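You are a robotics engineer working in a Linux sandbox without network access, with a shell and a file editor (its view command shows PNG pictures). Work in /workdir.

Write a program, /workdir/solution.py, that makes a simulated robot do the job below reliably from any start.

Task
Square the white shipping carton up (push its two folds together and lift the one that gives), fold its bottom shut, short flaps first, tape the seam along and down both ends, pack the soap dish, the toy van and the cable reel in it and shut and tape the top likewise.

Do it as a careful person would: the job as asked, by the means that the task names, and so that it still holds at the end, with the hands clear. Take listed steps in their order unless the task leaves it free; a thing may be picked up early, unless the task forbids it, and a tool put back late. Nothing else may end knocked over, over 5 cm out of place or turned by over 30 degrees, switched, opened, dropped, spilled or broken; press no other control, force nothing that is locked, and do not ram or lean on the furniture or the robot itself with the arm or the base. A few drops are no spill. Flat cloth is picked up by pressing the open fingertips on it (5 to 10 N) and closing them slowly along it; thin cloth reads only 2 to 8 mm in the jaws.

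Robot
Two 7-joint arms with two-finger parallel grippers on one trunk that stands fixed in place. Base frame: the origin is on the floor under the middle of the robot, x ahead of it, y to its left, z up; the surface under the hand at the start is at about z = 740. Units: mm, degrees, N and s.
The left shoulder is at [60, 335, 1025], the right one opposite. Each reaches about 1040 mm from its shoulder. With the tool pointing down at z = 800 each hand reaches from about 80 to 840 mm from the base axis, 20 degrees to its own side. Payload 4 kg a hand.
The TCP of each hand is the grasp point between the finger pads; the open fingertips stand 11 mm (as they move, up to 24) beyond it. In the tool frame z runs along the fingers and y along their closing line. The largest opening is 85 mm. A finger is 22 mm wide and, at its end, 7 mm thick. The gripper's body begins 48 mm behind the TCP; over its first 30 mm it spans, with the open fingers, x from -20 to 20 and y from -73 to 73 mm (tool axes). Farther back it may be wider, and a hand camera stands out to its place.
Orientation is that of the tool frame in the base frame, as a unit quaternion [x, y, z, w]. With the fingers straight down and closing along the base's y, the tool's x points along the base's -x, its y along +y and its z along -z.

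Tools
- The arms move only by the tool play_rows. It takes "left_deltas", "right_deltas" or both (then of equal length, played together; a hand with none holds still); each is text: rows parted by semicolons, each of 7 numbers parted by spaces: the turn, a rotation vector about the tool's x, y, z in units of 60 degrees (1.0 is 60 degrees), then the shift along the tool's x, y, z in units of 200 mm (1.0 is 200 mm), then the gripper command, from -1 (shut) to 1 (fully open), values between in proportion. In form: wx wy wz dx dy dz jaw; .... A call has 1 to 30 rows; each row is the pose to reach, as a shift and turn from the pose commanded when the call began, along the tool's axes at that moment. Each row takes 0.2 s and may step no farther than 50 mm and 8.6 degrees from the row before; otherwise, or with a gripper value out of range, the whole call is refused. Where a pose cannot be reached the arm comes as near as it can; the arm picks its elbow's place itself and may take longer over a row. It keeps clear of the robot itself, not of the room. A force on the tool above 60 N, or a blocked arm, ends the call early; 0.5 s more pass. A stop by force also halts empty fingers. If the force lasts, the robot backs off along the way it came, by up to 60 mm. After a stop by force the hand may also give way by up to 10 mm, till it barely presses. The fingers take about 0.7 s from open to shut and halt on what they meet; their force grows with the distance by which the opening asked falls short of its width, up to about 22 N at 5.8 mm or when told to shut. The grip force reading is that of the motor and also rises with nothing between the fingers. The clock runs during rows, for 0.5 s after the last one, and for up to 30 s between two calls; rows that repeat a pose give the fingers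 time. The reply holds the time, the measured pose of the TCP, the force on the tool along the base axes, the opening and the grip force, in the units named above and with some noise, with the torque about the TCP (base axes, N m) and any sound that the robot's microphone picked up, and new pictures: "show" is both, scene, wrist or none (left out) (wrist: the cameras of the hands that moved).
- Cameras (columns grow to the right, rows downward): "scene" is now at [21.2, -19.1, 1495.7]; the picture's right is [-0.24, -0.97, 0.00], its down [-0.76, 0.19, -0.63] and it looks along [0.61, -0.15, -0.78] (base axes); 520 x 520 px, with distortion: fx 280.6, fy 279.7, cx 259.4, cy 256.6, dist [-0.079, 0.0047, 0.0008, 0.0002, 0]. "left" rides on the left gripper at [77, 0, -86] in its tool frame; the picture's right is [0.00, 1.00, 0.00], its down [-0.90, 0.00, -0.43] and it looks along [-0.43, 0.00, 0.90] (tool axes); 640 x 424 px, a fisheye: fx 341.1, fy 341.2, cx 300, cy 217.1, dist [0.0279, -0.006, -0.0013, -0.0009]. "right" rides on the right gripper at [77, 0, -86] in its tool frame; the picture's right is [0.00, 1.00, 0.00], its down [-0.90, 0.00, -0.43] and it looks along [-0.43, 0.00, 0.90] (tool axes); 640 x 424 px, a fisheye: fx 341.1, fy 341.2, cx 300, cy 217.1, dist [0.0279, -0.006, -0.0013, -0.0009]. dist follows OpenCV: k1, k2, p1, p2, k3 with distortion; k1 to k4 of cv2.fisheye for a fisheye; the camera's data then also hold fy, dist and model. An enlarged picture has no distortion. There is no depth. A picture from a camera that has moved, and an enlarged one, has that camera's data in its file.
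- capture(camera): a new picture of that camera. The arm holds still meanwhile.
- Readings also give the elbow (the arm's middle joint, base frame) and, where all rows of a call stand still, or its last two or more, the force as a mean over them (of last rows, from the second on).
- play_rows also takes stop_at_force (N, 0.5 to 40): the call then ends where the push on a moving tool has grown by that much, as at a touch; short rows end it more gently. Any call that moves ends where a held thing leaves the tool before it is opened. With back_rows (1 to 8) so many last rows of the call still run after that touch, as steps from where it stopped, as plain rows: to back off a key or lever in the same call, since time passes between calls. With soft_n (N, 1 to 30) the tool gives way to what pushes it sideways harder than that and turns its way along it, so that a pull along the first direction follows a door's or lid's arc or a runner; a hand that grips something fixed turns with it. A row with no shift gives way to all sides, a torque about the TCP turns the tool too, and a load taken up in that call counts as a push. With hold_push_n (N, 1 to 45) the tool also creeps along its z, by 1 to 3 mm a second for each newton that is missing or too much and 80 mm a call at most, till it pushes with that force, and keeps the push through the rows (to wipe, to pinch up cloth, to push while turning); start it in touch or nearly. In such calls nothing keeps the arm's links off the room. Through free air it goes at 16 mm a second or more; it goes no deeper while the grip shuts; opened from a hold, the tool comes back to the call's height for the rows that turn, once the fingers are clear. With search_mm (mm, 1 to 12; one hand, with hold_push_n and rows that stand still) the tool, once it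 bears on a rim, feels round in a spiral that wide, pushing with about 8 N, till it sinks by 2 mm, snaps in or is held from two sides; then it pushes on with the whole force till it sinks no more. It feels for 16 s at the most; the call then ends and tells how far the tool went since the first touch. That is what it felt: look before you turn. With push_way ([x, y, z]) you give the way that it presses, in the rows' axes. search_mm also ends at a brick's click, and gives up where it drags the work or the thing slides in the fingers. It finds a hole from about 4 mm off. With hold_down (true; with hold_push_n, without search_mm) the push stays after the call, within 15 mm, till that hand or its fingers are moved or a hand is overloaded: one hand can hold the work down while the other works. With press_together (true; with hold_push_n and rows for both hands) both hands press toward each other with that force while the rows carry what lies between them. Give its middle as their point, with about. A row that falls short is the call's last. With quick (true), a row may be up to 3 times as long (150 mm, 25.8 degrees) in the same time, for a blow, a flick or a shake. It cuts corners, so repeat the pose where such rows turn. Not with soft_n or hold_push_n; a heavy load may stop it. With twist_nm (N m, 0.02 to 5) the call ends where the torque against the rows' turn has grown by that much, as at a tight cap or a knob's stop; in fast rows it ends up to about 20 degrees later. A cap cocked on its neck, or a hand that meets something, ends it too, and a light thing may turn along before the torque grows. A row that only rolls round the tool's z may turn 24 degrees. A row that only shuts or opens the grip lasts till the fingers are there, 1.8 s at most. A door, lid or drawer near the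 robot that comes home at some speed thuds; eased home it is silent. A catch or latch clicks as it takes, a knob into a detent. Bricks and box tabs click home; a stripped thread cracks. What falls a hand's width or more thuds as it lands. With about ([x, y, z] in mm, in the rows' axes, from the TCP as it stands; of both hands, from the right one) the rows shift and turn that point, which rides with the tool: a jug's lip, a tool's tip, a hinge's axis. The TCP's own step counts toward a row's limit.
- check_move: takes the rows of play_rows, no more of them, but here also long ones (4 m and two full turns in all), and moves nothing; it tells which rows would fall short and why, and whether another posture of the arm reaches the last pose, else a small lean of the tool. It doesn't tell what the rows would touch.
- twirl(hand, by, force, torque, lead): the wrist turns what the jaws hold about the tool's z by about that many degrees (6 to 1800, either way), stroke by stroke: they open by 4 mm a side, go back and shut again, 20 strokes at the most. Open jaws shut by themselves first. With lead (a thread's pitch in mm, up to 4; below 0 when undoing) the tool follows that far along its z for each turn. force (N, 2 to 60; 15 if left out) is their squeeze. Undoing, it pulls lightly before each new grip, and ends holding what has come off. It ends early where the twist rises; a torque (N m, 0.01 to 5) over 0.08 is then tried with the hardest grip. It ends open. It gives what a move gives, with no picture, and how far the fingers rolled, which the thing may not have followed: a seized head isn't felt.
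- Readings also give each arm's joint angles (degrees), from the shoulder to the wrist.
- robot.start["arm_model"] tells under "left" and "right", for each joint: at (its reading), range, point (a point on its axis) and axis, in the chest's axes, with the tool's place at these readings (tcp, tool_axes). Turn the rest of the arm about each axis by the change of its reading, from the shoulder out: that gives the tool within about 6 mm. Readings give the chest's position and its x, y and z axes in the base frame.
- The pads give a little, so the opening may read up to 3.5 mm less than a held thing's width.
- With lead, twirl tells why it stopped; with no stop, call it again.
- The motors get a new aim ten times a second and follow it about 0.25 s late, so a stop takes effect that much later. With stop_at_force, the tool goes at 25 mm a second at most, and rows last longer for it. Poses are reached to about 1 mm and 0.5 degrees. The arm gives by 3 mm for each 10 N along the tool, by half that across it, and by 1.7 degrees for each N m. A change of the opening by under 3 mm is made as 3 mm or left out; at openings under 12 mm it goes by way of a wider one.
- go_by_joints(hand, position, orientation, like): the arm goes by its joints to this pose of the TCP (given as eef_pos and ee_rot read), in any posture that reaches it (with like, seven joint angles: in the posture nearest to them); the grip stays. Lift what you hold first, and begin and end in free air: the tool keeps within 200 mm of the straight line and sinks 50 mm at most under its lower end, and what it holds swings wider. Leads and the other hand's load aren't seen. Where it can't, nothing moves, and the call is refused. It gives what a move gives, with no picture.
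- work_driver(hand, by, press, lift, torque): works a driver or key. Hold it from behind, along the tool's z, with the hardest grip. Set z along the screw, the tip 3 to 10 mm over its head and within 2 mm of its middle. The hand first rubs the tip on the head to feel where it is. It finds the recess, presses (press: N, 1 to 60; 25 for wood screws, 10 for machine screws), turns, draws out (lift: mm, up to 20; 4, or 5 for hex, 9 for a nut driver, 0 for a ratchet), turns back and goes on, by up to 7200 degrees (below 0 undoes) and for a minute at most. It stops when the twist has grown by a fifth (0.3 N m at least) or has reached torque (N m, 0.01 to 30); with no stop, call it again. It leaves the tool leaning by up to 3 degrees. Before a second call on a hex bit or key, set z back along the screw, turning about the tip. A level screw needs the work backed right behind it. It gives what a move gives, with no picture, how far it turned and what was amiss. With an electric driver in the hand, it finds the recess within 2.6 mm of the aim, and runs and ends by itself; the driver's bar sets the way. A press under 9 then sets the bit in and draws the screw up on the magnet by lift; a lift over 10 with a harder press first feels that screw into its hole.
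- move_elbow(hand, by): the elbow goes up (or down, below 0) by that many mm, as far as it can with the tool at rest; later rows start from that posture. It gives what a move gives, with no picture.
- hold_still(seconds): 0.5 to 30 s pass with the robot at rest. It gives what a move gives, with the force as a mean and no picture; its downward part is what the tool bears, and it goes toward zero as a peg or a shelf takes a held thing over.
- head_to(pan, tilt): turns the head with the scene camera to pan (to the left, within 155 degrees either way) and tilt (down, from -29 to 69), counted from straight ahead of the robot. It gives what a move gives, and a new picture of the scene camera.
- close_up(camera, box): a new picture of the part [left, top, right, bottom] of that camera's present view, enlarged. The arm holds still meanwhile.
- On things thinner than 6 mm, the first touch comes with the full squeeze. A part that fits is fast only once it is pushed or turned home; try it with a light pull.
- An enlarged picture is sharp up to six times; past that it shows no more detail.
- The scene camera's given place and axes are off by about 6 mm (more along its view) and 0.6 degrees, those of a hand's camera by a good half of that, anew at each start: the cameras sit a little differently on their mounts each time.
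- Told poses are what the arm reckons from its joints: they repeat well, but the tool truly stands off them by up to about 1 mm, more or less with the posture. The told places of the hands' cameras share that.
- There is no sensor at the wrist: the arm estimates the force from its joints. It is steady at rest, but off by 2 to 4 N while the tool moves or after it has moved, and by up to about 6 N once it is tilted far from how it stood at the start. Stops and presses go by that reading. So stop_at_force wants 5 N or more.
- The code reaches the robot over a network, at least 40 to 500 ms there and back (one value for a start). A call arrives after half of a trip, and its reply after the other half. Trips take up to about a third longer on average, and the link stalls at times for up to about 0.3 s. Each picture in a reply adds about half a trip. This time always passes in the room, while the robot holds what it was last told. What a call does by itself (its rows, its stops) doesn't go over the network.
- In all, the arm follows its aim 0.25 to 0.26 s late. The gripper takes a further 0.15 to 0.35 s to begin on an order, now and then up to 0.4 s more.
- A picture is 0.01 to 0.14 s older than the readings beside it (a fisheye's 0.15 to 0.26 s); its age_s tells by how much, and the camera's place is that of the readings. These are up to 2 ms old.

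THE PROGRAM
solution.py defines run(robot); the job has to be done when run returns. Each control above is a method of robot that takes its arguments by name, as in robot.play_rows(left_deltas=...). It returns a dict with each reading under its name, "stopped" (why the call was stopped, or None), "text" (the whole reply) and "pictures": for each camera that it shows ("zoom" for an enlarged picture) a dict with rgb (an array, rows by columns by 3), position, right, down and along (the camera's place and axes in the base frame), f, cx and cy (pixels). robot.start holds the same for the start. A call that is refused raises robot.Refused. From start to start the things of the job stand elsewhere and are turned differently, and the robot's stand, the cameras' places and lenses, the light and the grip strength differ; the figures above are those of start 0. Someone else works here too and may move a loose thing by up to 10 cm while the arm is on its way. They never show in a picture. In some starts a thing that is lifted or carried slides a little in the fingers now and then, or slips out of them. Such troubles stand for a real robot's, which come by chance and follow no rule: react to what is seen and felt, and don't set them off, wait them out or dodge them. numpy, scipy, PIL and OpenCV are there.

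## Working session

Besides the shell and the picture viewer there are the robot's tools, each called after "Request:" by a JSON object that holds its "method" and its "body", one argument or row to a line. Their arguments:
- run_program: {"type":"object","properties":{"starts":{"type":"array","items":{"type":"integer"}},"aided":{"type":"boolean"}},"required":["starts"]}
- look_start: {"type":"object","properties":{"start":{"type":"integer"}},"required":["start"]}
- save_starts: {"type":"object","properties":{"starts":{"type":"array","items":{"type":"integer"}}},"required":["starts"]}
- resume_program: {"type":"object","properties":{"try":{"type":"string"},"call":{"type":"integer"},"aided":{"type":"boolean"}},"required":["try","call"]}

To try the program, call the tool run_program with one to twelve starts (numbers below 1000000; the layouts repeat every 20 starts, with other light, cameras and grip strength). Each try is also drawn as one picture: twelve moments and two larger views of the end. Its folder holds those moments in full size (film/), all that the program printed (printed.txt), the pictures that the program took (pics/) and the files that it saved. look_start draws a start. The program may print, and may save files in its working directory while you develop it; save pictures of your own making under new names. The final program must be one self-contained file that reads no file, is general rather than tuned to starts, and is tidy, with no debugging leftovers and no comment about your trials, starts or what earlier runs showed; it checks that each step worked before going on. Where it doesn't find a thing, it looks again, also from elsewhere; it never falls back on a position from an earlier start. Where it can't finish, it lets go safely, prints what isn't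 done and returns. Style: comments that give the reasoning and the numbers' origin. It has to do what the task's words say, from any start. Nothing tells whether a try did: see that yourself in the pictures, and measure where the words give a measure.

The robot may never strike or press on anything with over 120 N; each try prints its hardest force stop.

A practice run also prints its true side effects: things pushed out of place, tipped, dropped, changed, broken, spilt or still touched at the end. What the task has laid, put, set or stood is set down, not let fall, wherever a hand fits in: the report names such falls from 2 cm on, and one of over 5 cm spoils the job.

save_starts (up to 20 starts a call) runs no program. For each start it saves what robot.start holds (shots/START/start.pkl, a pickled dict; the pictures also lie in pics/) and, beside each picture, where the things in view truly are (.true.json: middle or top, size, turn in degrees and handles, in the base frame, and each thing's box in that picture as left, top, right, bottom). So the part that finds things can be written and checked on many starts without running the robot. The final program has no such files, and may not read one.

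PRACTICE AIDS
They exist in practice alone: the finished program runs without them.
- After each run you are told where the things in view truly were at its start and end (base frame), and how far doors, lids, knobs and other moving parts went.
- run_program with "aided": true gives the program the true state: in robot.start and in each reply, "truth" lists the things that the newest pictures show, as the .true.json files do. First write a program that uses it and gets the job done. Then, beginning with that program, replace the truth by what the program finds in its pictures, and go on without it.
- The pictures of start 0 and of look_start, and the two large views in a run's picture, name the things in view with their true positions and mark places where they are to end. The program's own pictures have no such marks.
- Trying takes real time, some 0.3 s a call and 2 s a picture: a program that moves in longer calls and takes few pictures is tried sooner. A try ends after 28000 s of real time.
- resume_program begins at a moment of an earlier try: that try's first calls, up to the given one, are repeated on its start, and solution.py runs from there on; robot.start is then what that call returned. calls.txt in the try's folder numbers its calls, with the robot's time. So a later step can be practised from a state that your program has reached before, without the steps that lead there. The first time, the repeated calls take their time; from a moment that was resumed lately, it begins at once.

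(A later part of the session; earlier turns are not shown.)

Request:
{"method": "run_program", "body": {
  "starts": [98,101,102,108,109,110,111,112,113,114,115,116],
  "aided": false
}}

```text
start 98: the program ran to its end; ended at 904 s after 417 calls; force stops 0; side effects: none; picture: runs/060_start98/film.png
truly, at the start (base frame, mm): soap dish middle [522.0, -303.0, 760.0], turned 94.0 degrees; white shipping carton inside top [375.0, 133.0, 813.0], turned -102.0 degrees; toy van middle [607.0, -297.0, 767.0], turned 94.0 degrees; cable reel middle [681.0, -292.0, 764.0], turned 94.0 degrees; white shipping carton left wall middle [425.0, 153.0, 748.0], turned to 2.0 degrees (shut 90.0, open 0.0); white shipping carton left top flap middle [505.0, 136.0, 748.0], turned to 0.0 degrees (shut 90.0, open 0.0); white shipping carton front top flap middle [503.0, 106.0, 742.0], turned to 0.0 degrees (shut 90.0, open 0.0); white shipping carton left bottom flap middle [344.0, 170.0, 748.0], turned to 0.0 degrees (shut 90.0, open 0.0); picking board middle [607.0, -297.0, 744.0], turned 94.0 degrees; white shipping carton front bottom flap middle [334.0, 142.0, 742.0], turned to 0.0 degrees (shut 90.0, open 0.0); white shipping carton right top flap middle [464.0, -60.0, 744.0], turned to -0.0 degrees (shut 90.0, open 0.0); white shipping carton back wall middle [389.0, -13.0, 751.0], turned to 178.0 degrees (shut 90.0, open 0.0); white shipping carton back top flap middle [474.0, -31.0, 751.0], turned to 0.0 degrees (shut 90.0, open 0.0); white shipping carton back bottom flap middle [305.0, 5.0, 751.0], turned to 0.0 degrees (shut 90.0, open 0.0); blue tape gun middle [476.0, 334.0, 769.0], turned -4.0 degrees; white shipping carton right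 wall middle [383.0, -43.0, 744.0], turned to 2.0 degrees (shut 90.0, open 0.0)
truly, at the end (base frame, mm): white shipping carton middle [461.0, 9.0, 792.0], turned -138.0 degrees; blue tape gun middle [481.0, 333.0, 769.0], turned -2.0 degrees; white shipping carton left top flap middle [462.0, 104.0, 839.0], turned to 90.0 degrees (shut 90.0, open 0.0); white shipping carton back top flap middle [386.0, 86.0, 843.0], turned to 90.3 degrees (shut 90.0, open 0.0)
truly, parts that move: white shipping carton left wall turns from 90 (shut) to 0 (open) degrees: 2 at the start, 2 to 135 on the way, 87.9 at the end; white shipping carton left top flap turns from 90 (shut) to 0 (open) degrees: 0 at the start, -0.4 to 148 on the way, 90 at the end; white shipping carton front top flap turns from 90 (shut) to 0 (open) degrees: 0 at the start, -75.2 to 90.4 on the way, 90.3 at the end; white shipping carton left bottom flap turns from 90 (shut) to 0 (open) degrees: 0 at the start, 0 to 148.6 on the way, 89.7 at the end; white shipping carton front bottom flap turns from 90 (shut) to 0 (open) degrees: 0 at the start, 0 to 90.3 on the way, 90.1 at the end; white shipping carton right top flap turns from 90 (shut) to 0 (open) degrees: -0 at the start, -0 to 146.6 on the way, 90.1 at the end; white shipping carton back wall turns from 90 (shut) to 0 (open) degrees: 178 at the start, 45 to 178 on the way, 92.1 at the end; white shipping carton back top flap turns from 90 (shut) to 0 (open) degrees: 0 at the start, -73.3 to 90.3 on the way, 90.3 at the end
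END t904

start 101: the program ran to its end; ended at 939 s after 413 calls; force stops 0; side effects: none; picture: runs/060_start101/film.png
truly, at the start (base frame, mm): soap dish middle [546.0, -283.0, 760.0], turned -121.0 degrees; white shipping carton inside top [341.0, 153.0, 813.0], turned -91.0 degrees; toy van middle [473.0, -239.0, 767.0], turned -121.0 degrees; cable reel middle [409.0, -201.0, 764.0], turned -121.0 degrees; white shipping carton left top flap middle [469.0, 181.0, 748.0], turned to 0.0 degrees (shut 90.0, open 0.0); white shipping carton front top flap middle [472.0, 151.0, 742.0], turned to 0.0 degrees (shut 90.0, open 0.0); white shipping carton left wall middle [386.0, 183.0, 748.0], turned to 2.0 degrees (shut 90.0, open 0.0); picking board middle [473.0, -239.0, 744.0], turned -121.0 degrees; carton leaflet middle [765.0, 146.0, 873.0], turned -83.0 degrees; white shipping carton back top flap middle [469.0, 11.0, 751.0], turned to 0.0 degrees (shut 90.0, open 0.0); white shipping carton right top flap middle [464.0, -19.0, 744.0], turned to -0.0 degrees (shut 90.0, open 0.0); white shipping carton back wall middle [382.0, 13.0, 751.0], turned to 178.0 degrees (shut 90.0, open 0.0); white shipping carton left bottom flap middle [304.0, 184.0, 748.0], turned to 0.0 degrees (shut 90.0, open 0.0); white shipping carton front bottom flap middle [299.0, 154.0, 742.0], turned to 0.0 degrees (shut 90.0, open 0.0); white shipping carton right wall middle [382.0, -18.0, 744.0], turned to 2.0 degrees (shut 90.0, open 0.0); blue tape gun middle [447.0, 439.0, 769.0], turned -6.0 degrees
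truly, at the end (base frame, mm): white shipping carton middle [463.0, 13.0, 792.0], turned -138.0 degrees; blue tape gun middle [451.0, 439.0, 769.0], turned -5.0 degrees; white shipping carton left top flap middle [463.0, 107.0, 839.0], turned to 90.1 degrees (shut 90.0, open 0.0); white shipping carton back top flap middle [386.0, 88.0, 843.0], turned to 90.3 degrees (shut 90.0, open 0.0); picking board middle [473.0, -239.0, 744.0], turned -121.0 degrees
truly, parts that move: white shipping carton left top flap turns from 90 (shut) to 0 (open) degrees: 0 at the start, -0.1 to 145.1 on the way, 90.1 at the end; white shipping carton front top flap turns from 90 (shut) to 0 (open) degrees: 0 at the start, -76 to 90.4 on the way, 90.3 at the end; white shipping carton left wall turns from 90 (shut) to 0 (open) degrees: 2 at the start, 2 to 135 on the way, 87.3 at the end; white shipping carton back top flap turns from 90 (shut) to 0 (open) degrees: 0 at the start, -74.1 to 90.3 on the way, 90.3 at the end; white shipping carton right top flap turns from 90 (shut) to 0 (open) degrees: -0 at the start, -0.7 to 149.4 on the way, 90.2 at the end; white shipping carton back wall turns from 90 (shut) to 0 (open) degrees: 178 at the start, 45 to 178 on the way, 92.7 at the end; white shipping carton left bottom flap turns from 90 (shut) to 0 (open) degrees: 0 at the start, 0 to 144.4 on the way, 89.7 at the end; white shipping carton front bottom flap turns from 90 (shut) to 0 (open) degrees: 0 at the start, 0 to 90.4 on the way, 90.2 at the end
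END t939

start 102: the program ran to its end; ended at 812 s after 409 calls; force stops 0; side effects: none; picture: runs/060_start102/film.png
truly, at the start (base frame, mm): white shipping carton middle [351.0, 183.0, 742.0], turned -80.0 degrees; soap dish middle [599.0, -202.0, 760.0], turned -105.0 degrees; white shipping carton inside top [307.0, 175.0, 813.0], turned -80.0 degrees; toy van middle [517.0, -181.0, 767.0], turned -105.0 degrees; cable reel middle [445.0, -162.0, 764.0], turned -105.0 degrees; carton leaflet middle [696.0, 157.0, 873.0], turned -90.0 degrees; white shipping carton left top flap middle [427.0, 227.0, 748.0], turned to 0.0 degrees (shut 90.0, open 0.0); picking board middle [517.0, -181.0, 744.0], turned -105.0 degrees; white shipping carton front top flap middle [436.0, 198.0, 742.0], turned to 0.0 degrees (shut 90.0, open 0.0); blue tape gun middle [414.0, 535.0, 769.0], turned 7.0 degrees; white shipping carton left wall middle [346.0, 212.0, 748.0], turned to 2.0 degrees (shut 90.0, open 0.0); white shipping carton back wall middle [375.0, 45.0, 751.0], turned to 178.0 degrees (shut 90.0, open 0.0); white shipping carton back top flap middle [460.0, 60.0, 751.0], turned to 0.0 degrees (shut 90.0, open 0.0); white shipping carton right bottom flap middle [299.0, 1.0, 744.0], turned to -0.0 degrees (shut 90.0, open 0.0); white shipping carton back bottom flap middle [290.0, 30.0, 751.0], turned to 0.0 degrees (shut 90.0, open 0.0); white shipping carton left bottom flap middle [265.0, 198.0, 748.0], turned to 0.0 degrees (shut 90.0, open 0.0)
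truly, at the end (base frame, mm): white shipping carton middle [464.0, 11.0, 792.0], turned -137.0 degrees; blue tape gun middle [418.0, 534.0, 769.0], turned 7.0 degrees; white shipping carton left top flap middle [462.0, 105.0, 839.0], turned to 90.1 degrees (shut 90.0, open 0.0); white shipping carton back top flap middle [386.0, 85.0, 843.0], turned to 90.3 degrees (shut 90.0, open 0.0)
truly, parts that move: white shipping carton left top flap turns from 90 (shut) to 0 (open) degrees: 0 at the start, -0.6 to 145.1 on the way, 90.1 at the end; white shipping carton front top flap turns from 90 (shut) to 0 (open) degrees: 0 at the start, -75.2 to 90.3 on the way, 90.3 at the end; white shipping carton left wall turns from 90 (shut) to 0 (open) degrees: 2 at the start, 2 to 135 on the way, 87.2 at the end; white shipping carton back wall turns from 90 (shut) to 0 (open) degrees: 178 at the start, 45 to 178 on the way, 92.8 at the end; white shipping carton back top flap turns from 90 (shut) to 0 (open) degrees: 0 at the start, -73.6 to 90.4 on the way, 90.3 at the end; white shipping carton right bottom flap turns from 90 (shut) to 0 (open) degrees: -0 at the start, -0 to 149.5 on the way, 89.7 at the end; white shipping carton back bottom flap turns from 90 (shut) to 0 (open) degrees: 0 at the start, 0 to 90.4 on the way, 90 at the end; white shipping carton left bottom flap turns from 90 (shut) to 0 (open) degrees: 0 at the start, 0 to 146.6 on the way, 89.7 at the end
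END t812

start 108: the program ran to its end; ended at 846 s after 406 calls; force stops 0; side effects: none; picture: runs/060_start108/film.png
truly, at the start (base frame, mm): soap dish middle [432.0, -409.0, 760.0], turned -170.0 degrees; white shipping carton inside top [395.0, 110.0, 813.0], turned -90.0 degrees; toy van middle [416.0, -326.0, 767.0], turned -170.0 degrees; cable reel middle [403.0, -252.0, 764.0], turned -170.0 degrees; white shipping carton left wall middle [440.0, 140.0, 748.0], turned to 2.0 degrees (shut 90.0, open 0.0); white shipping carton left top flap middle [522.0, 140.0, 748.0], turned to 0.0 degrees (shut 90.0, open 0.0); white shipping carton left bottom flap middle [358.0, 140.0, 748.0], turned to 0.0 degrees (shut 90.0, open 0.0); white shipping carton front top flap middle [526.0, 110.0, 742.0], turned to 0.0 degrees (shut 90.0, open 0.0); white shipping carton front bottom flap middle [354.0, 110.0, 742.0], turned to 0.0 degrees (shut 90.0, open 0.0); white shipping carton back wall middle [440.0, -30.0, 751.0], turned to 178.0 degrees (shut 90.0, open 0.0); white shipping carton back top flap middle [526.0, -30.0, 751.0], turned to 0.0 degrees (shut 90.0, open 0.0); white shipping carton back bottom flap middle [354.0, -30.0, 751.0], turned to 0.0 degrees (shut 90.0, open 0.0); picking board middle [416.0, -326.0, 744.0], turned -170.0 degrees; blue tape gun middle [489.0, 361.0, 769.0], turned 0.0 degrees; carton leaflet middle [750.0, 50.0, 873.0], turned -90.0 degrees
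truly, at the end (base frame, mm): white shipping carton middle [462.0, 11.0, 792.0], turned -138.0 degrees; blue tape gun middle [493.0, 360.0, 769.0], turned 0.0 degrees; picking board middle [416.0, -326.0, 744.0], turned -170.0 degrees; white shipping carton left top flap middle [462.0, 105.0, 839.0], turned to 90.0 degrees (shut 90.0, open 0.0); white shipping carton back top flap middle [385.0, 87.0, 843.0], turned to 90.3 degrees (shut 90.0, open 0.0)
truly, parts that move: white shipping carton left wall turns from 90 (shut) to 0 (open) degrees: 2 at the start, 2 to 135 on the way, 87.3 at the end; white shipping carton left top flap turns from 90 (shut) to 0 (open) degrees: 0 at the start, -0.4 to 149 on the way, 90 at the end; white shipping carton left bottom flap turns from 90 (shut) to 0 (open) degrees: 0 at the start, 0 to 151.2 on the way, 89.7 at the end; white shipping carton front top flap turns from 90 (shut) to 0 (open) degrees: 0 at the start, -75.4 to 90.4 on the way, 90.3 at the end; white shipping carton front bottom flap turns from 90 (shut) to 0 (open) degrees: 0 at the start, 0 to 90.4 on the way, 90.1 at the end; white shipping carton back wall turns from 90 (shut) to 0 (open) degrees: 178 at the start, 45 to 178 on the way, 92.7 at the end; white shipping carton back top flap turns from 90 (shut) to 0 (open) degrees: 0 at the start, -74.5 to 90.3 on the way, 90.3 at the end; white shipping carton back bottom flap turns from 90 (shut) to 0 (open) degrees: 0 at the start, 0 to 90.4 on the way, 90.1 at the end
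END t846

start 109: the program ran to its end; ended at 1202 s after 549 calls; force stops 0; side effects: none; picture: runs/060_start109/film.png
truly, at the start (base frame, mm): soap dish middle [558.0, -192.0, 760.0], turned 10.0 degrees; white shipping carton inside top [342.0, 163.0, 813.0], turned -79.0 degrees; toy van middle [572.0, -276.0, 767.0], turned 10.0 degrees; cable reel middle [585.0, -349.0, 764.0], turned 10.0 degrees; white shipping carton left top flap middle [461.0, 217.0, 748.0], turned to 0.0 degrees (shut 90.0, open 0.0); white shipping carton front top flap middle [471.0, 188.0, 742.0], turned to 0.0 degrees (shut 90.0, open 0.0); white shipping carton left wall middle [380.0, 201.0, 748.0], turned to 2.0 degrees (shut 90.0, open 0.0); blue tape gun middle [474.0, 425.0, 769.0], turned -3.0 degrees; white shipping carton left bottom flap middle [299.0, 185.0, 748.0], turned to 0.0 degrees (shut 90.0, open 0.0); white shipping carton back top flap middle [498.0, 51.0, 751.0], turned to 0.0 degrees (shut 90.0, open 0.0); white shipping carton front bottom flap middle [301.0, 154.0, 742.0], turned to 0.0 degrees (shut 90.0, open 0.0); white shipping carton back wall middle [413.0, 34.0, 751.0], turned to 178.0 degrees (shut 90.0, open 0.0); picking board middle [572.0, -276.0, 744.0], turned 10.0 degrees; carton leaflet middle [771.0, 103.0, 873.0], turned -97.0 degrees; white shipping carton back bottom flap middle [328.0, 17.0, 751.0], turned to 0.0 degrees (shut 90.0, open 0.0)
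truly, at the end (base frame, mm): white shipping carton middle [462.0, 11.0, 792.0], turned -138.0 degrees; blue tape gun middle [484.0, 425.0, 769.0], turned -4.0 degrees; white shipping carton left top flap middle [462.0, 107.0, 839.0], turned to 90.0 degrees (shut 90.0, open 0.0); white shipping carton back top flap middle [387.0, 89.0, 843.0], turned to 90.3 degrees (shut 90.0, open 0.0)
truly, parts that move: white shipping carton left top flap turns from 90 (shut) to 0 (open) degrees: 0 at the start, -0.4 to 148.4 on the way, 90 at the end; white shipping carton front top flap turns from 90 (shut) to 0 (open) degrees: 0 at the start, -75.3 to 90.4 on the way, 90.3 at the end; white shipping carton left wall turns from 90 (shut) to 0 (open) degrees: 2 at the start, 2 to 135 on the way, 88.6 at the end; white shipping carton left bottom flap turns from 90 (shut) to 0 (open) degrees: 0 at the start, 0 to 156.9 on the way, 89.7 at the end; white shipping carton back top flap turns from 90 (shut) to 0 (open) degrees: 0 at the start, -75.2 to 90.4 on the way, 90.3 at the end; white shipping carton front bottom flap turns from 90 (shut) to 0 (open) degrees: 0 at the start, 0 to 90.4 on the way, 90.2 at the end; white shipping carton back wall turns from 90 (shut) to 0 (open) degrees: 178 at the start, 45 to 178 on the way, 91.4 at the end; white shipping carton back bottom flap turns from 90 (shut) to 0 (open) degrees: 0 at the start, 0 to 90.4 on the way, 90 at the end
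Trouble: the tape was not cut
END t1202

start 110: the program ran to its end; ended at 918 s after 434 calls; force stops 0; side effects: none; picture: runs/060_start110/film.png
truly, at the start (base frame, mm): soap dish middle [473.0, -322.0, 760.0], turned 70.0 degrees; white shipping carton inside top [370.0, 29.0, 813.0], turned -88.0 degrees; toy van middle [553.0, -350.0, 767.0], turned 70.0 degrees; cable reel middle [624.0, -375.0, 764.0], turned 70.0 degrees; white shipping carton left top flap middle [496.0, 63.0, 748.0], turned to 0.0 degrees (shut 90.0, open 0.0); white shipping carton front top flap middle [501.0, 33.0, 742.0], turned to 0.0 degrees (shut 90.0, open 0.0); white shipping carton left wall middle [413.0, 61.0, 748.0], turned to 2.0 degrees (shut 90.0, open 0.0); blue tape gun middle [456.0, 313.0, 769.0], turned -23.0 degrees; picking board middle [553.0, -350.0, 744.0], turned 70.0 degrees; white shipping carton left bottom flap middle [331.0, 58.0, 748.0], turned to 0.0 degrees (shut 90.0, open 0.0); carton leaflet middle [786.0, 23.0, 873.0], turned -89.0 degrees; white shipping carton front bottom flap middle [328.0, 28.0, 742.0], turned to 0.0 degrees (shut 90.0, open 0.0); white shipping carton back top flap middle [505.0, -107.0, 751.0], turned to 0.0 degrees (shut 90.0, open 0.0); white shipping carton back wall middle [418.0, -109.0, 751.0], turned to 178.0 degrees (shut 90.0, open 0.0); white shipping carton right top flap middle [502.0, -137.0, 744.0], turned to -0.0 degrees (shut 90.0, open 0.0); white shipping carton right wall middle [419.0, -140.0, 744.0], turned to 2.0 degrees (shut 90.0, open 0.0)
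truly, at the end (base frame, mm): white shipping carton middle [463.0, 11.0, 792.0], turned -138.0 degrees; blue tape gun middle [450.0, 305.0, 769.0], turned -27.0 degrees; white shipping carton left top flap middle [463.0, 106.0, 839.0], turned to 90.0 degrees (shut 90.0, open 0.0); white shipping carton back top flap middle [386.0, 88.0, 843.0], turned to 90.3 degrees (shut 90.0, open 0.0); picking board middle [553.0, -350.0, 744.0], turned 70.0 degrees
truly, parts that move: white shipping carton left top flap turns from 90 (shut) to 0 (open) degrees: 0 at the start, -0.6 to 145.4 on the way, 90 at the end; white shipping carton front top flap turns from 90 (shut) to 0 (open) degrees: 0 at the start, -75.8 to 90.3 on the way, 90.3 at the end; white shipping carton left wall turns from 90 (shut) to 0 (open) degrees: 2 at the start, 2 to 135 on the way, 87.5 at the end; white shipping carton left bottom flap turns from 90 (shut) to 0 (open) degrees: 0 at the start, 0 to 151.6 on the way, 89.7 at the end; white shipping carton front bottom flap turns from 90 (shut) to 0 (open) degrees: 0 at the start, 0 to 90.4 on the way, 90.2 at the end; white shipping carton back top flap turns from 90 (shut) to 0 (open) degrees: 0 at the start, -73.1 to 90.4 on the way, 90.3 at the end; white shipping carton back wall turns from 90 (shut) to 0 (open) degrees: 178 at the start, 45 to 178 on the way, 92.5 at the end; white shipping carton right top flap turns from 90 (shut) to 0 (open) degrees: -0 at the start, -0.8 to 147.4 on the way, 90 at the end
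END t918

start 111: the program ran to its end; ended at 813 s after 411 calls; force stops 0; side effects: none; picture: runs/060_start111/film.png
truly, at the start (base frame, mm): soap dish middle [596.0, -184.0, 760.0], turned -80.0 degrees; white shipping carton inside top [372.0, 250.0, 813.0], turned -104.0 degrees; toy van middle [512.0, -199.0, 767.0], turned -80.0 degrees; cable reel middle [438.0, -211.0, 764.0], turned -80.0 degrees; picking board middle [512.0, -199.0, 744.0], turned -80.0 degrees; white shipping carton left wall middle [422.0, 268.0, 748.0], turned to 2.0 degrees (shut 90.0, open 0.0); white shipping carton left top flap middle [502.0, 249.0, 748.0], turned to 0.0 degrees (shut 90.0, open 0.0); white shipping carton front top flap middle [499.0, 219.0, 742.0], turned to 0.0 degrees (shut 90.0, open 0.0); white shipping carton left bottom flap middle [342.0, 288.0, 748.0], turned to 0.0 degrees (shut 90.0, open 0.0); white shipping carton front bottom flap middle [331.0, 259.0, 742.0], turned to 0.0 degrees (shut 90.0, open 0.0); white shipping carton right top flap middle [455.0, 54.0, 744.0], turned to -0.0 degrees (shut 90.0, open 0.0); white shipping carton back top flap middle [466.0, 83.0, 751.0], turned to 0.0 degrees (shut 90.0, open 0.0); blue tape gun middle [444.0, 493.0, 769.0], turned 4.0 degrees; white shipping carton back wall middle [382.0, 103.0, 751.0], turned to 178.0 degrees (shut 90.0, open 0.0); white shipping carton right wall middle [375.0, 74.0, 744.0], turned to 2.0 degrees (shut 90.0, open 0.0); white shipping carton back bottom flap middle [298.0, 123.0, 751.0], turned to 0.0 degrees (shut 90.0, open 0.0)
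truly, at the end (base frame, mm): white shipping carton middle [461.0, 12.0, 792.0], turned -138.0 degrees; blue tape gun middle [448.0, 496.0, 769.0], turned 5.0 degrees; white shipping carton left top flap middle [460.0, 106.0, 839.0], turned to 90.0 degrees (shut 90.0, open 0.0); white shipping carton back top flap middle [384.0, 88.0, 843.0], turned to 90.3 degrees (shut 90.0, open 0.0)
truly, parts that move: white shipping carton left wall turns from 90 (shut) to 0 (open) degrees: 2 at the start, 2 to 135 on the way, 87.2 at the end; white shipping carton left top flap turns from 90 (shut) to 0 (open) degrees: 0 at the start, -0.7 to 146.3 on the way, 90 at the end; white shipping carton front top flap turns from 90 (shut) to 0 (open) degrees: 0 at the start, -75.1 to 90.4 on the way, 90.3 at the end; white shipping carton left bottom flap turns from 90 (shut) to 0 (open) degrees: 0 at the start, 0 to 149.2 on the way, 89.7 at the end; white shipping carton front bottom flap turns from 90 (shut) to 0 (open) degrees: 0 at the start, 0 to 90.3 on the way, 90.2 at the end; white shipping carton right top flap turns from 90 (shut) to 0 (open) degrees: -0 at the start, -0 to 148.8 on the way, 90.2 at the end; white shipping carton back top flap turns from 90 (shut) to 0 (open) degrees: 0 at the start, -75.3 to 90.3 on the way, 90.3 at the end; white shipping carton back wall turns from 90 (shut) to 0 (open) degrees: 178 at the start, 45 to 178 on the way, 92.8 at the end
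END t813

start 112: the program ran to its end; ended at 1257 s after 499 calls; force stops 0; side effects: none; picture: runs/060_start112/film.png
truly, at the start (base frame, mm): white shipping carton middle [370.0, 267.0, 742.0], turned -97.0 degrees; soap dish middle [433.0, -96.0, 760.0], turned -8.0 degrees; white shipping carton inside top [326.0, 272.0, 813.0], turned -97.0 degrees; toy van middle [420.0, -180.0, 767.0], turned -8.0 degrees; cable reel middle [410.0, -254.0, 764.0], turned -8.0 degrees; blue tape gun middle [417.0, 470.0, 769.0], turned 5.0 degrees; white shipping carton left top flap middle [456.0, 287.0, 748.0], turned to 0.0 degrees (shut 90.0, open 0.0); white shipping carton left wall middle [374.0, 297.0, 748.0], turned to 2.0 degrees (shut 90.0, open 0.0); picking board middle [420.0, -180.0, 744.0], turned -8.0 degrees; white shipping carton front top flap middle [456.0, 257.0, 742.0], turned to 0.0 degrees (shut 90.0, open 0.0); carton leaflet middle [712.0, 254.0, 873.0], turned -91.0 degrees; white shipping carton left bottom flap middle [292.0, 307.0, 748.0], turned to 0.0 degrees (shut 90.0, open 0.0); white shipping carton right top flap middle [431.0, 88.0, 744.0], turned to -0.0 degrees (shut 90.0, open 0.0); white shipping carton back top flap middle [439.0, 118.0, 751.0], turned to 0.0 degrees (shut 90.0, open 0.0); white shipping carton front bottom flap middle [284.0, 277.0, 742.0], turned to 0.0 degrees (shut 90.0, open 0.0); white shipping carton right wall middle [350.0, 98.0, 744.0], turned to 2.0 degrees (shut 90.0, open 0.0)
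truly, at the end (base frame, mm): white shipping carton middle [465.0, 43.0, 792.0], turned -135.0 degrees; blue tape gun middle [421.0, 461.0, 769.0], turned 2.0 degrees; white shipping carton left top flap middle [460.0, 138.0, 839.0], turned to 90.0 degrees (shut 90.0, open 0.0); white shipping carton back top flap middle [386.0, 117.0, 843.0], turned to 90.3 degrees (shut 90.0, open 0.0); white shipping carton left wall middle [485.0, 164.0, 792.0], turned to 88.1 degrees (shut 90.0, open 0.0); white shipping carton back wall middle [361.0, 142.0, 792.0], turned to 91.9 degrees (shut 90.0, open 0.0); white shipping carton front top flap middle [440.0, 68.0, 843.0], turned to 90.3 degrees (shut 90.0, open 0.0)
truly, parts that move: white shipping carton left top flap turns from 90 (shut) to 0 (open) degrees: 0 at the start, -0.2 to 146.5 on the way, 90 at the end; white shipping carton left wall turns from 90 (shut) to 0 (open) degrees: 2 at the start, 2 to 135 on the way, 88.1 at the end; white shipping carton front top flap turns from 90 (shut) to 0 (open) degrees: 0 at the start, -76.5 to 90.4 on the way, 90.3 at the end; white shipping carton left bottom flap turns from 90 (shut) to 0 (open) degrees: 0 at the start, 0 to 160.2 on the way, 89.7 at the end; white shipping carton right top flap turns from 90 (shut) to 0 (open) degrees: -0 at the start, -0 to 147.7 on the way, 90.2 at the end; white shipping carton back top flap turns from 90 (shut) to 0 (open) degrees: 0 at the start, -72.9 to 90.3 on the way, 90.3 at the end; white shipping carton front bottom flap turns from 90 (shut) to 0 (open) degrees: 0 at the start, 0 to 90.3 on the way, 90.2 at the end; white shipping carton right wall turns from 90 (shut) to 0 (open) degrees: 2 at the start, 2 to 135 on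 the way, 88.1 at the end
Trouble: stopped in row 7 (left hand): the held thing left the tool; the commanded pose is now the measured one
END t1257

start 113: the program ran to its end; ended at 946 s after 423 calls; force stops 0; side effects: none; picture: runs/060_start113/film.png
truly, at the start (base frame, mm): soap dish middle [497.0, -267.0, 760.0], turned 39.0 degrees; white shipping carton inside top [395.0, 110.0, 813.0], turned -90.0 degrees; toy van middle [550.0, -333.0, 767.0], turned 39.0 degrees; cable reel middle [597.0, -392.0, 764.0], turned 39.0 degrees; white shipping carton left wall middle [440.0, 140.0, 748.0], turned to 2.0 degrees (shut 90.0, open 0.0); white shipping carton left bottom flap middle [358.0, 140.0, 748.0], turned to 0.0 degrees (shut 90.0, open 0.0); white shipping carton left top flap middle [522.0, 140.0, 748.0], turned to 0.0 degrees (shut 90.0, open 0.0); white shipping carton back wall middle [440.0, -30.0, 751.0], turned to 178.0 degrees (shut 90.0, open 0.0); white shipping carton back bottom flap middle [354.0, -30.0, 751.0], turned to 0.0 degrees (shut 90.0, open 0.0); white shipping carton front bottom flap middle [354.0, 110.0, 742.0], turned to 0.0 degrees (shut 90.0, open 0.0); picking board middle [550.0, -333.0, 744.0], turned 39.0 degrees; blue tape gun middle [462.0, 319.0, 769.0], turned -6.0 degrees; white shipping carton front top flap middle [526.0, 110.0, 742.0], turned to 0.0 degrees (shut 90.0, open 0.0); white shipping carton back top flap middle [526.0, -30.0, 751.0], turned to 0.0 degrees (shut 90.0, open 0.0)
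truly, at the end (base frame, mm): white shipping carton middle [463.0, 10.0, 792.0], turned -138.0 degrees; blue tape gun middle [464.0, 324.0, 769.0], turned -5.0 degrees; white shipping carton left top flap middle [463.0, 105.0, 839.0], turned to 90.0 degrees (shut 90.0, open 0.0); white shipping carton back top flap middle [386.0, 86.0, 843.0], turned to 90.3 degrees (shut 90.0, open 0.0); picking board middle [550.0, -333.0, 744.0], turned 39.0 degrees
truly, parts that move: white shipping carton left wall turns from 90 (shut) to 0 (open) degrees: 2 at the start, 2 to 135 on the way, 87.2 at the end; white shipping carton left bottom flap turns from 90 (shut) to 0 (open) degrees: 0 at the start, 0 to 151 on the way, 89.7 at the end; white shipping carton left top flap turns from 90 (shut) to 0 (open) degrees: 0 at the start, -0.8 to 148 on the way, 90 at the end; white shipping carton back wall turns from 90 (shut) to 0 (open) degrees: 178 at the start, 45 to 178 on the way, 92.8 at the end; white shipping carton back bottom flap turns from 90 (shut) to 0 (open) degrees: 0 at the start, 0 to 90.4 on the way, 90 at the end; white shipping carton front bottom flap turns from 90 (shut) to 0 (open) degrees: 0 at the start, 0 to 90.4 on the way, 90.2 at the end; white shipping carton front top flap turns from 90 (shut) to 0 (open) degrees: 0 at the start, -76.7 to 90.4 on the way, 90.3 at the end; white shipping carton back top flap turns from 90 (shut) to 0 (open) degrees: 0 at the start, -73.1 to 90.3 on the way, 90.3 at the end
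END t946

start 114: the program ran to its end; ended at 1319 s after 518 calls; force stops 0; side effects: none; picture: runs/060_start114/film.png
truly, at the start (base frame, mm): white shipping carton middle [365.0, 278.0, 742.0], turned -85.0 degrees; soap dish middle [513.0, -115.0, 760.0], turned -37.0 degrees; white shipping carton inside top [321.0, 274.0, 813.0], turned -85.0 degrees; toy van middle [462.0, -183.0, 767.0], turned -37.0 degrees; cable reel middle [417.0, -243.0, 764.0], turned -37.0 degrees; picking board middle [462.0, -183.0, 744.0], turned -37.0 degrees; blue tape gun middle [441.0, 551.0, 769.0], turned 16.0 degrees; white shipping carton left top flap middle [444.0, 316.0, 748.0], turned to 0.0 degrees (shut 90.0, open 0.0); white shipping carton right top flap middle [462.0, 116.0, 744.0], turned to -0.0 degrees (shut 90.0, open 0.0); white shipping carton front top flap middle [451.0, 286.0, 742.0], turned to 0.0 degrees (shut 90.0, open 0.0); carton leaflet middle [721.0, 148.0, 873.0], turned -90.0 degrees; white shipping carton back top flap middle [463.0, 147.0, 751.0], turned to 0.0 degrees (shut 90.0, open 0.0); white shipping carton left wall middle [362.0, 308.0, 748.0], turned to 2.0 degrees (shut 90.0, open 0.0); white shipping carton right wall middle [380.0, 109.0, 744.0], turned to 2.0 degrees (shut 90.0, open 0.0); white shipping carton back wall middle [377.0, 139.0, 751.0], turned to 178.0 degrees (shut 90.0, open 0.0); white shipping carton left bottom flap middle [280.0, 301.0, 748.0], turned to 0.0 degrees (shut 90.0, open 0.0)
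truly, at the end (base frame, mm): white shipping carton middle [463.0, 32.0, 792.0], turned -136.0 degrees; white shipping carton left top flap middle [460.0, 126.0, 839.0], turned to 90.0 degrees (shut 90.0, open 0.0); white shipping carton back top flap middle [384.0, 105.0, 843.0], turned to 90.3 degrees (shut 90.0, open 0.0); blue tape gun middle [441.0, 552.0, 769.0], turned 17.0 degrees; white shipping carton left wall middle [484.0, 152.0, 792.0], turned to 87.2 degrees (shut 90.0, open 0.0); white shipping carton back wall middle [359.0, 131.0, 792.0], turned to 92.8 degrees (shut 90.0, open 0.0)
truly, parts that move: white shipping carton left top flap turns from 90 (shut) to 0 (open) degrees: 0 at the start, -0.9 to 148 on the way, 90 at the end; white shipping carton right top flap turns from 90 (shut) to 0 (open) degrees: -0 at the start, -0.4 to 147.5 on the way, 90.2 at the end; white shipping carton front top flap turns from 90 (shut) to 0 (open) degrees: 0 at the start, -76.1 to 90.4 on the way, 90.3 at the end; white shipping carton back top flap turns from 90 (shut) to 0 (open) degrees: 0 at the start, -73.6 to 90.3 on the way, 90.3 at the end; white shipping carton left wall turns from 90 (shut) to 0 (open) degrees: 2 at the start, 2 to 135 on the way, 87.2 at the end; white shipping carton right wall turns from 90 (shut) to 0 (open) degrees: 2 at the start, 2 to 135 on the way, 87.2 at the end; white shipping carton back wall turns from 90 (shut) to 0 (open) degrees: 178 at the start, 45 to 178 on the way, 92.8 at the end; white shipping carton left bottom flap turns from 90 (shut) to 0 (open) degrees: 0 at the start, 0 to 148.8 on the way, 89.7 at the end
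Trouble: stopped in row 19 (left hand): the held thing left the tool; the commanded pose is now the measured one
END t1318

start 115: the program ran to its end; ended at 990 s after 423 calls; force stops 0; side effects: none; picture: runs/060_start115/film.png
truly, at the start (base frame, mm): soap dish middle [484.0, -229.0, 760.0], turned 3.0 degrees; white shipping carton inside top [384.0, 131.0, 813.0], turned -89.0 degrees; toy van middle [489.0, -314.0, 767.0], turned 3.0 degrees; cable reel middle [493.0, -389.0, 764.0], turned 3.0 degrees; picking board middle [489.0, -314.0, 744.0], turned 3.0 degrees; white shipping carton right wall middle [430.0, -39.0, 744.0], turned to 2.0 degrees (shut 90.0, open 0.0); white shipping carton back top flap middle [516.0, -8.0, 751.0], turned to 0.0 degrees (shut 90.0, open 0.0); white shipping carton back wall middle [430.0, -9.0, 751.0], turned to 178.0 degrees (shut 90.0, open 0.0); white shipping carton left wall middle [428.0, 161.0, 748.0], turned to 2.0 degrees (shut 90.0, open 0.0); white shipping carton left top flap middle [510.0, 162.0, 748.0], turned to 0.0 degrees (shut 90.0, open 0.0); white shipping carton left bottom flap middle [345.0, 160.0, 748.0], turned to 0.0 degrees (shut 90.0, open 0.0); white shipping carton right bottom flap middle [348.0, -40.0, 744.0], turned to -0.0 degrees (shut 90.0, open 0.0); white shipping carton front top flap middle [515.0, 132.0, 742.0], turned to 0.0 degrees (shut 90.0, open 0.0); white shipping carton front bottom flap middle [342.0, 130.0, 742.0], turned to 0.0 degrees (shut 90.0, open 0.0); white shipping carton back bottom flap middle [344.0, -10.0, 751.0], turned to 0.0 degrees (shut 90.0, open 0.0); carton leaflet middle [800.0, 12.0, 873.0], turned -98.0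 degrees
truly, at the end (base frame, mm): white shipping carton middle [462.0, 12.0, 792.0], turned -138.0 degrees; blue tape gun middle [506.0, 405.0, 769.0], turned 13.0 degrees; picking board middle [489.0, -314.0, 744.0], turned 3.0 degrees; white shipping carton left top flap middle [462.0, 106.0, 839.0], turned to 90.0 degrees (shut 90.0, open 0.0); white shipping carton back top flap middle [385.0, 87.0, 843.0], turned to 90.3 degrees (shut 90.0, open 0.0)
truly, parts that move: white shipping carton right wall turns from 90 (shut) to 0 (open) degrees: 2 at the start, 2 to 135 on the way, 87.3 at the end; white shipping carton back top flap turns from 90 (shut) to 0 (open) degrees: 0 at the start, -75.2 to 90.3 on the way, 90.3 at the end; white shipping carton back wall turns from 90 (shut) to 0 (open) degrees: 178 at the start, 45 to 178 on the way, 92.7 at the end; white shipping carton left wall turns from 90 (shut) to 0 (open) degrees: 2 at the start, 2 to 135 on the way, 87.3 at the end; white shipping carton left top flap turns from 90 (shut) to 0 (open) degrees: 0 at the start, -0.8 to 146.4 on the way, 90 at the end; white shipping carton left bottom flap turns from 90 (shut) to 0 (open) degrees: 0 at the start, 0 to 147.5 on the way, 89.7 at the end; white shipping carton right bottom flap turns from 90 (shut) to 0 (open) degrees: -0 at the start, -0 to 154.9 on the way, 89.7 at the end; white shipping carton front top flap turns from 90 (shut) to 0 (open) degrees: 0 at the start, -75.1 to 90.3 on the way, 90.3 at the end
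END t990

start 116: the program ran to its end; ended at 1251 s after 554 calls; force stops 0; side effects: none; picture: runs/060_start116/film.png
truly, at the start (base frame, mm): soap dish middle [348.0, -179.0, 760.0], turned 53.0 degrees; white shipping carton inside top [327.0, 172.0, 813.0], turned -88.0 degrees; toy van middle [416.0, -229.0, 767.0], turned 53.0 degrees; cable reel middle [477.0, -274.0, 764.0], turned 53.0 degrees; picking board middle [416.0, -229.0, 744.0], turned 53.0 degrees; white shipping carton left top flap middle [453.0, 207.0, 748.0], turned to 0.0 degrees (shut 90.0, open 0.0); white shipping carton left wall middle [370.0, 204.0, 748.0], turned to 2.0 degrees (shut 90.0, open 0.0); white shipping carton front top flap middle [458.0, 177.0, 742.0], turned to 0.0 degrees (shut 90.0, open 0.0); white shipping carton right wall middle [378.0, 4.0, 744.0], turned to 2.0 degrees (shut 90.0, open 0.0); white shipping carton back top flap middle [463.0, 38.0, 751.0], turned to 0.0 degrees (shut 90.0, open 0.0); white shipping carton left bottom flap middle [288.0, 201.0, 748.0], turned to 0.0 degrees (shut 90.0, open 0.0); white shipping carton back wall middle [377.0, 34.0, 751.0], turned to 178.0 degrees (shut 90.0, open 0.0); white shipping carton front bottom flap middle [285.0, 171.0, 742.0], turned to 0.0 degrees (shut 90.0, open 0.0); blue tape gun middle [422.0, 373.0, 769.0], turned -5.0 degrees; white shipping carton right bottom flap middle [296.0, 1.0, 744.0], turned to -0.0 degrees (shut 90.0, open 0.0); white shipping carton back bottom flap middle [291.0, 31.0, 751.0], turned to 0.0 degrees (shut 90.0, open 0.0)
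truly, at the end (base frame, mm): white shipping carton middle [442.0, 2.0, 792.0], turned -138.0 degrees; blue tape gun middle [426.0, 371.0, 769.0], turned -5.0 degrees; white shipping carton left top flap middle [442.0, 96.0, 839.0], turned to 90.1 degrees (shut 90.0, open 0.0); picking board middle [416.0, -229.0, 744.0], turned 53.0 degrees; white shipping carton back top flap middle [365.0, 78.0, 843.0], turned to 90.3 degrees (shut 90.0, open 0.0)
truly, parts that move: white shipping carton left top flap turns from 90 (shut) to 0 (open) degrees: 0 at the start, -1 to 145.6 on the way, 90.1 at the end; white shipping carton left wall turns from 90 (shut) to 0 (open) degrees: 2 at the start, 2 to 135 on the way, 87.2 at the end; white shipping carton front top flap turns from 90 (shut) to 0 (open) degrees: 0 at the start, -75.3 to 90.4 on the way, 90.3 at the end; white shipping carton right wall turns from 90 (shut) to 0 (open) degrees: 2 at the start, 2 to 135 on the way, 87.2 at the end; white shipping carton back top flap turns from 90 (shut) to 0 (open) degrees: 0 at the start, -73.6 to 90.3 on the way, 90.3 at the end; white shipping carton left bottom flap turns from 90 (shut) to 0 (open) degrees: 0 at the start, 0 to 148.1 on the way, 89.7 at the end; white shipping carton back wall turns from 90 (shut) to 0 (open) degrees: 178 at the start, 45 to 178 on the way, 92.8 at the end; white shipping carton front bottom flap turns from 90 (shut) to 0 (open) degrees: 0 at the start, 0 to 90.3 on the way, 90.1 at the end
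Trouble: the tape was not cut
END t1251
```

```bash
cd /workdir; rm -rf /tmp/src_060; cp -r src /tmp/src_060; python3 dev/tapes2.py 060 | tr '\n' ';'; echo; for r in runs/060_start*; do grep -E " put_back | TROUBLE" $r/log.txt | grep -v TEXT | awk '/TROUBLE/{print;next} {n++; if(n%2==0)print}' | sed -e 's/ M\[[^]]*\]//g' -e 's/put_back | L//' -e 's/; the commanded.*//' | cut -c1-150 | sed "s|^|${r#runs/060_start} |"; done
```

```text
060_start98 [(True, '203'), (False, '463')];060_start101 [(True, '204'), (False, '459')];060_start102 [(True, '205'), (False, '450')];060_start108 [(True, '198'), (False, '451')];060_start109 [(True, '211'), (False, '493'), (False, '598')];060_start110 [(True, '221'), (False, '480')];060_start111 [(True, '194'), (False, '456')];060_start112 [(True, '213'), (False, '550')];060_start113 [(True, '207'), (False, '469')];060_start114 [(True, '211'), (False, '566')];060_start115 [(True, '212'), (False, '470')];060_start116 [(True, '204'), (False, '491'), (False, '602')];
101 152 t366  p[406 425 773] e[0.2 0.6 0.8] F[-2.1 -0.4 1.9] w22 q[116 -74 95 125 80 77 127]
101 389 t890  p[408 425 773] e[0.0 0.8 0.7] F[0.7 -0.8 0.9] w22 q[-1 35 19 123 155 -25 45]
102 157 t331  p[375 512 772] e[-0.5 0.0 0.5] F[-0.3 0.3 2.8] w22 q[101 -75 94 124 80 78 130]
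102 385 t770  p[379 512 775] e[0.7 0.6 2.6] F[-1.2 -0.3 7.2] w22 q[-15 36 20 122 155 -26 47]
108 145 t332  p[448 342 773] e[0.3 -0.4 0.9] F[1.5 -0.8 2.3] w22 q[132 -69 101 119 77 71 114]
108 382 t802  p[450 342 772] e[0.1 0.5 0.5] F[1.3 -1.4 -0.6] w22 q[14 38 21 118 154 -29 26]
109 159 t380  p[431 410 774] e[-0.2 -0.1 1.7] F[2.6 -2.4 4.6] w22 q[120 -72 98 121 78 75 125]
109 !! TROUBLE 415 run:1796 attempt:1692 tape:1441 lay_strip:1411 the tape was not cut
109 421 t938  p[432 410 786] e[0.0 0.0 0.0] F[0.6 0.7 -0.6] w22 q[119 -73 94 121 78 78 125]
109 525 t1154  p[440 410 775] e[1.3 0.3 3.1] F[3.3 -1.1 7.9] w22 q[3 37 21 118 155 -29 40]
110 167 t372  p[410 314 773] e[-1.3 0.7 0.6] F[2.4 0.3 1.5] w22 q[134 -73 96 126 79 76 126]
110 409 t868  p[410 314 794] e[-0.4 0.4 2.9] F[1.5 -1.1 6.2] w22 q[157 -35 164 120 176 -33 37]
111 143 t310  p[405 473 773] e[0.5 0.2 0.6] F[-0.3 1.5 -2.0] w22 q[109 -73 96 122 79 76 126]
111 387 t770  p[407 475 772] e[0.2 0.6 0.3] F[-1.1 -1.1 -2.0] w22 q[-9 36 19 120 156 -27 41]
112 159 t378  p[377 448 773] e[-0.7 -0.7 1.0] F[-0.1 1.5 9.7] w22 q[110 -70 98 128 78 72 120]
112 !! TROUBLE 325 seat:1261 travel:653 go:1738 go:584 stopped in row 7 (left hand): the held thing left the tool
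112 475 t1207  p[380 449 793] e[0.2 1.0 1.7] F[-0.3 2.5 2.4] w22 q[131 -34 161 123 176 -30 31]
113 154 t368  p[419 308 773] e[-0.8 1.4 0.9] F[-0.5 1.2 1.5] w22 q[135 -69 100 125 78 70 110]
113 401 t901  p[421 309 773] e[0.1 -0.2 1.3] F[2.0 0.9 0.5] w22 q[135 -69 100 124 77 70 111]
114 158 t388  p[406 524 775] e[0.6 1.0 3.2] F[0.0 1.1 1.8] w22 q[103 -72 98 119 79 74 124]
114 !! TROUBLE 400 tape:1443 put_back:1290 go:1738 go:584 stopped in row 19 (left hand): the held thing left the tool
114 !! TROUBLE 405 park:668 travel:653 go:1738 go:582 left hand out of reach, approached as far as the arm can: row 16 (row 16: joint 3, 5 at its end (1 i
115 158 t393  p[469 379 774] e[0.8 -0.5 1.9] F[0.4 2.7 6.9] w22 q[128 -67 105 114 74 68 112]
115 399 t940  p[471 379 774] e[1.2 0.5 2.2] F[-0.8 0.3 7.0] w22 q[9 39 23 113 153 -33 19]
116 152 t376  p[381 358 773] e[0.3 -1.5 0.7] F[3.6 -0.2 6.6] w22 q[125 -69 98 131 79 71 112]
116 !! TROUBLE 411 run:1796 attempt:1692 tape:1441 lay_strip:1411 the tape was not cut
116 417 t962  p[385 358 783] e[0.0 0.0 0.0] F[1.9 0.4 -2.6] w22 q[14 32 25 130 145 -23 46]
116 530 t1202  p[385 358 773] e[-1.0 -0.3 0.8] F[2.6 0.6 2.4] w22 q[10 33 20 129 152 -22 39]
98 149 t347  p[433 318 774] e[0.1 -0.3 1.6] F[-0.3 -1.8 2.4] w22 q[135 -67 103 122 76 68 112]
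98 393 t858  p[436 318 775] e[0.9 0.3 3.1] F[-1.2 -1.4 5.0] w22 q[16 36 20 120 155 -28 24]
```

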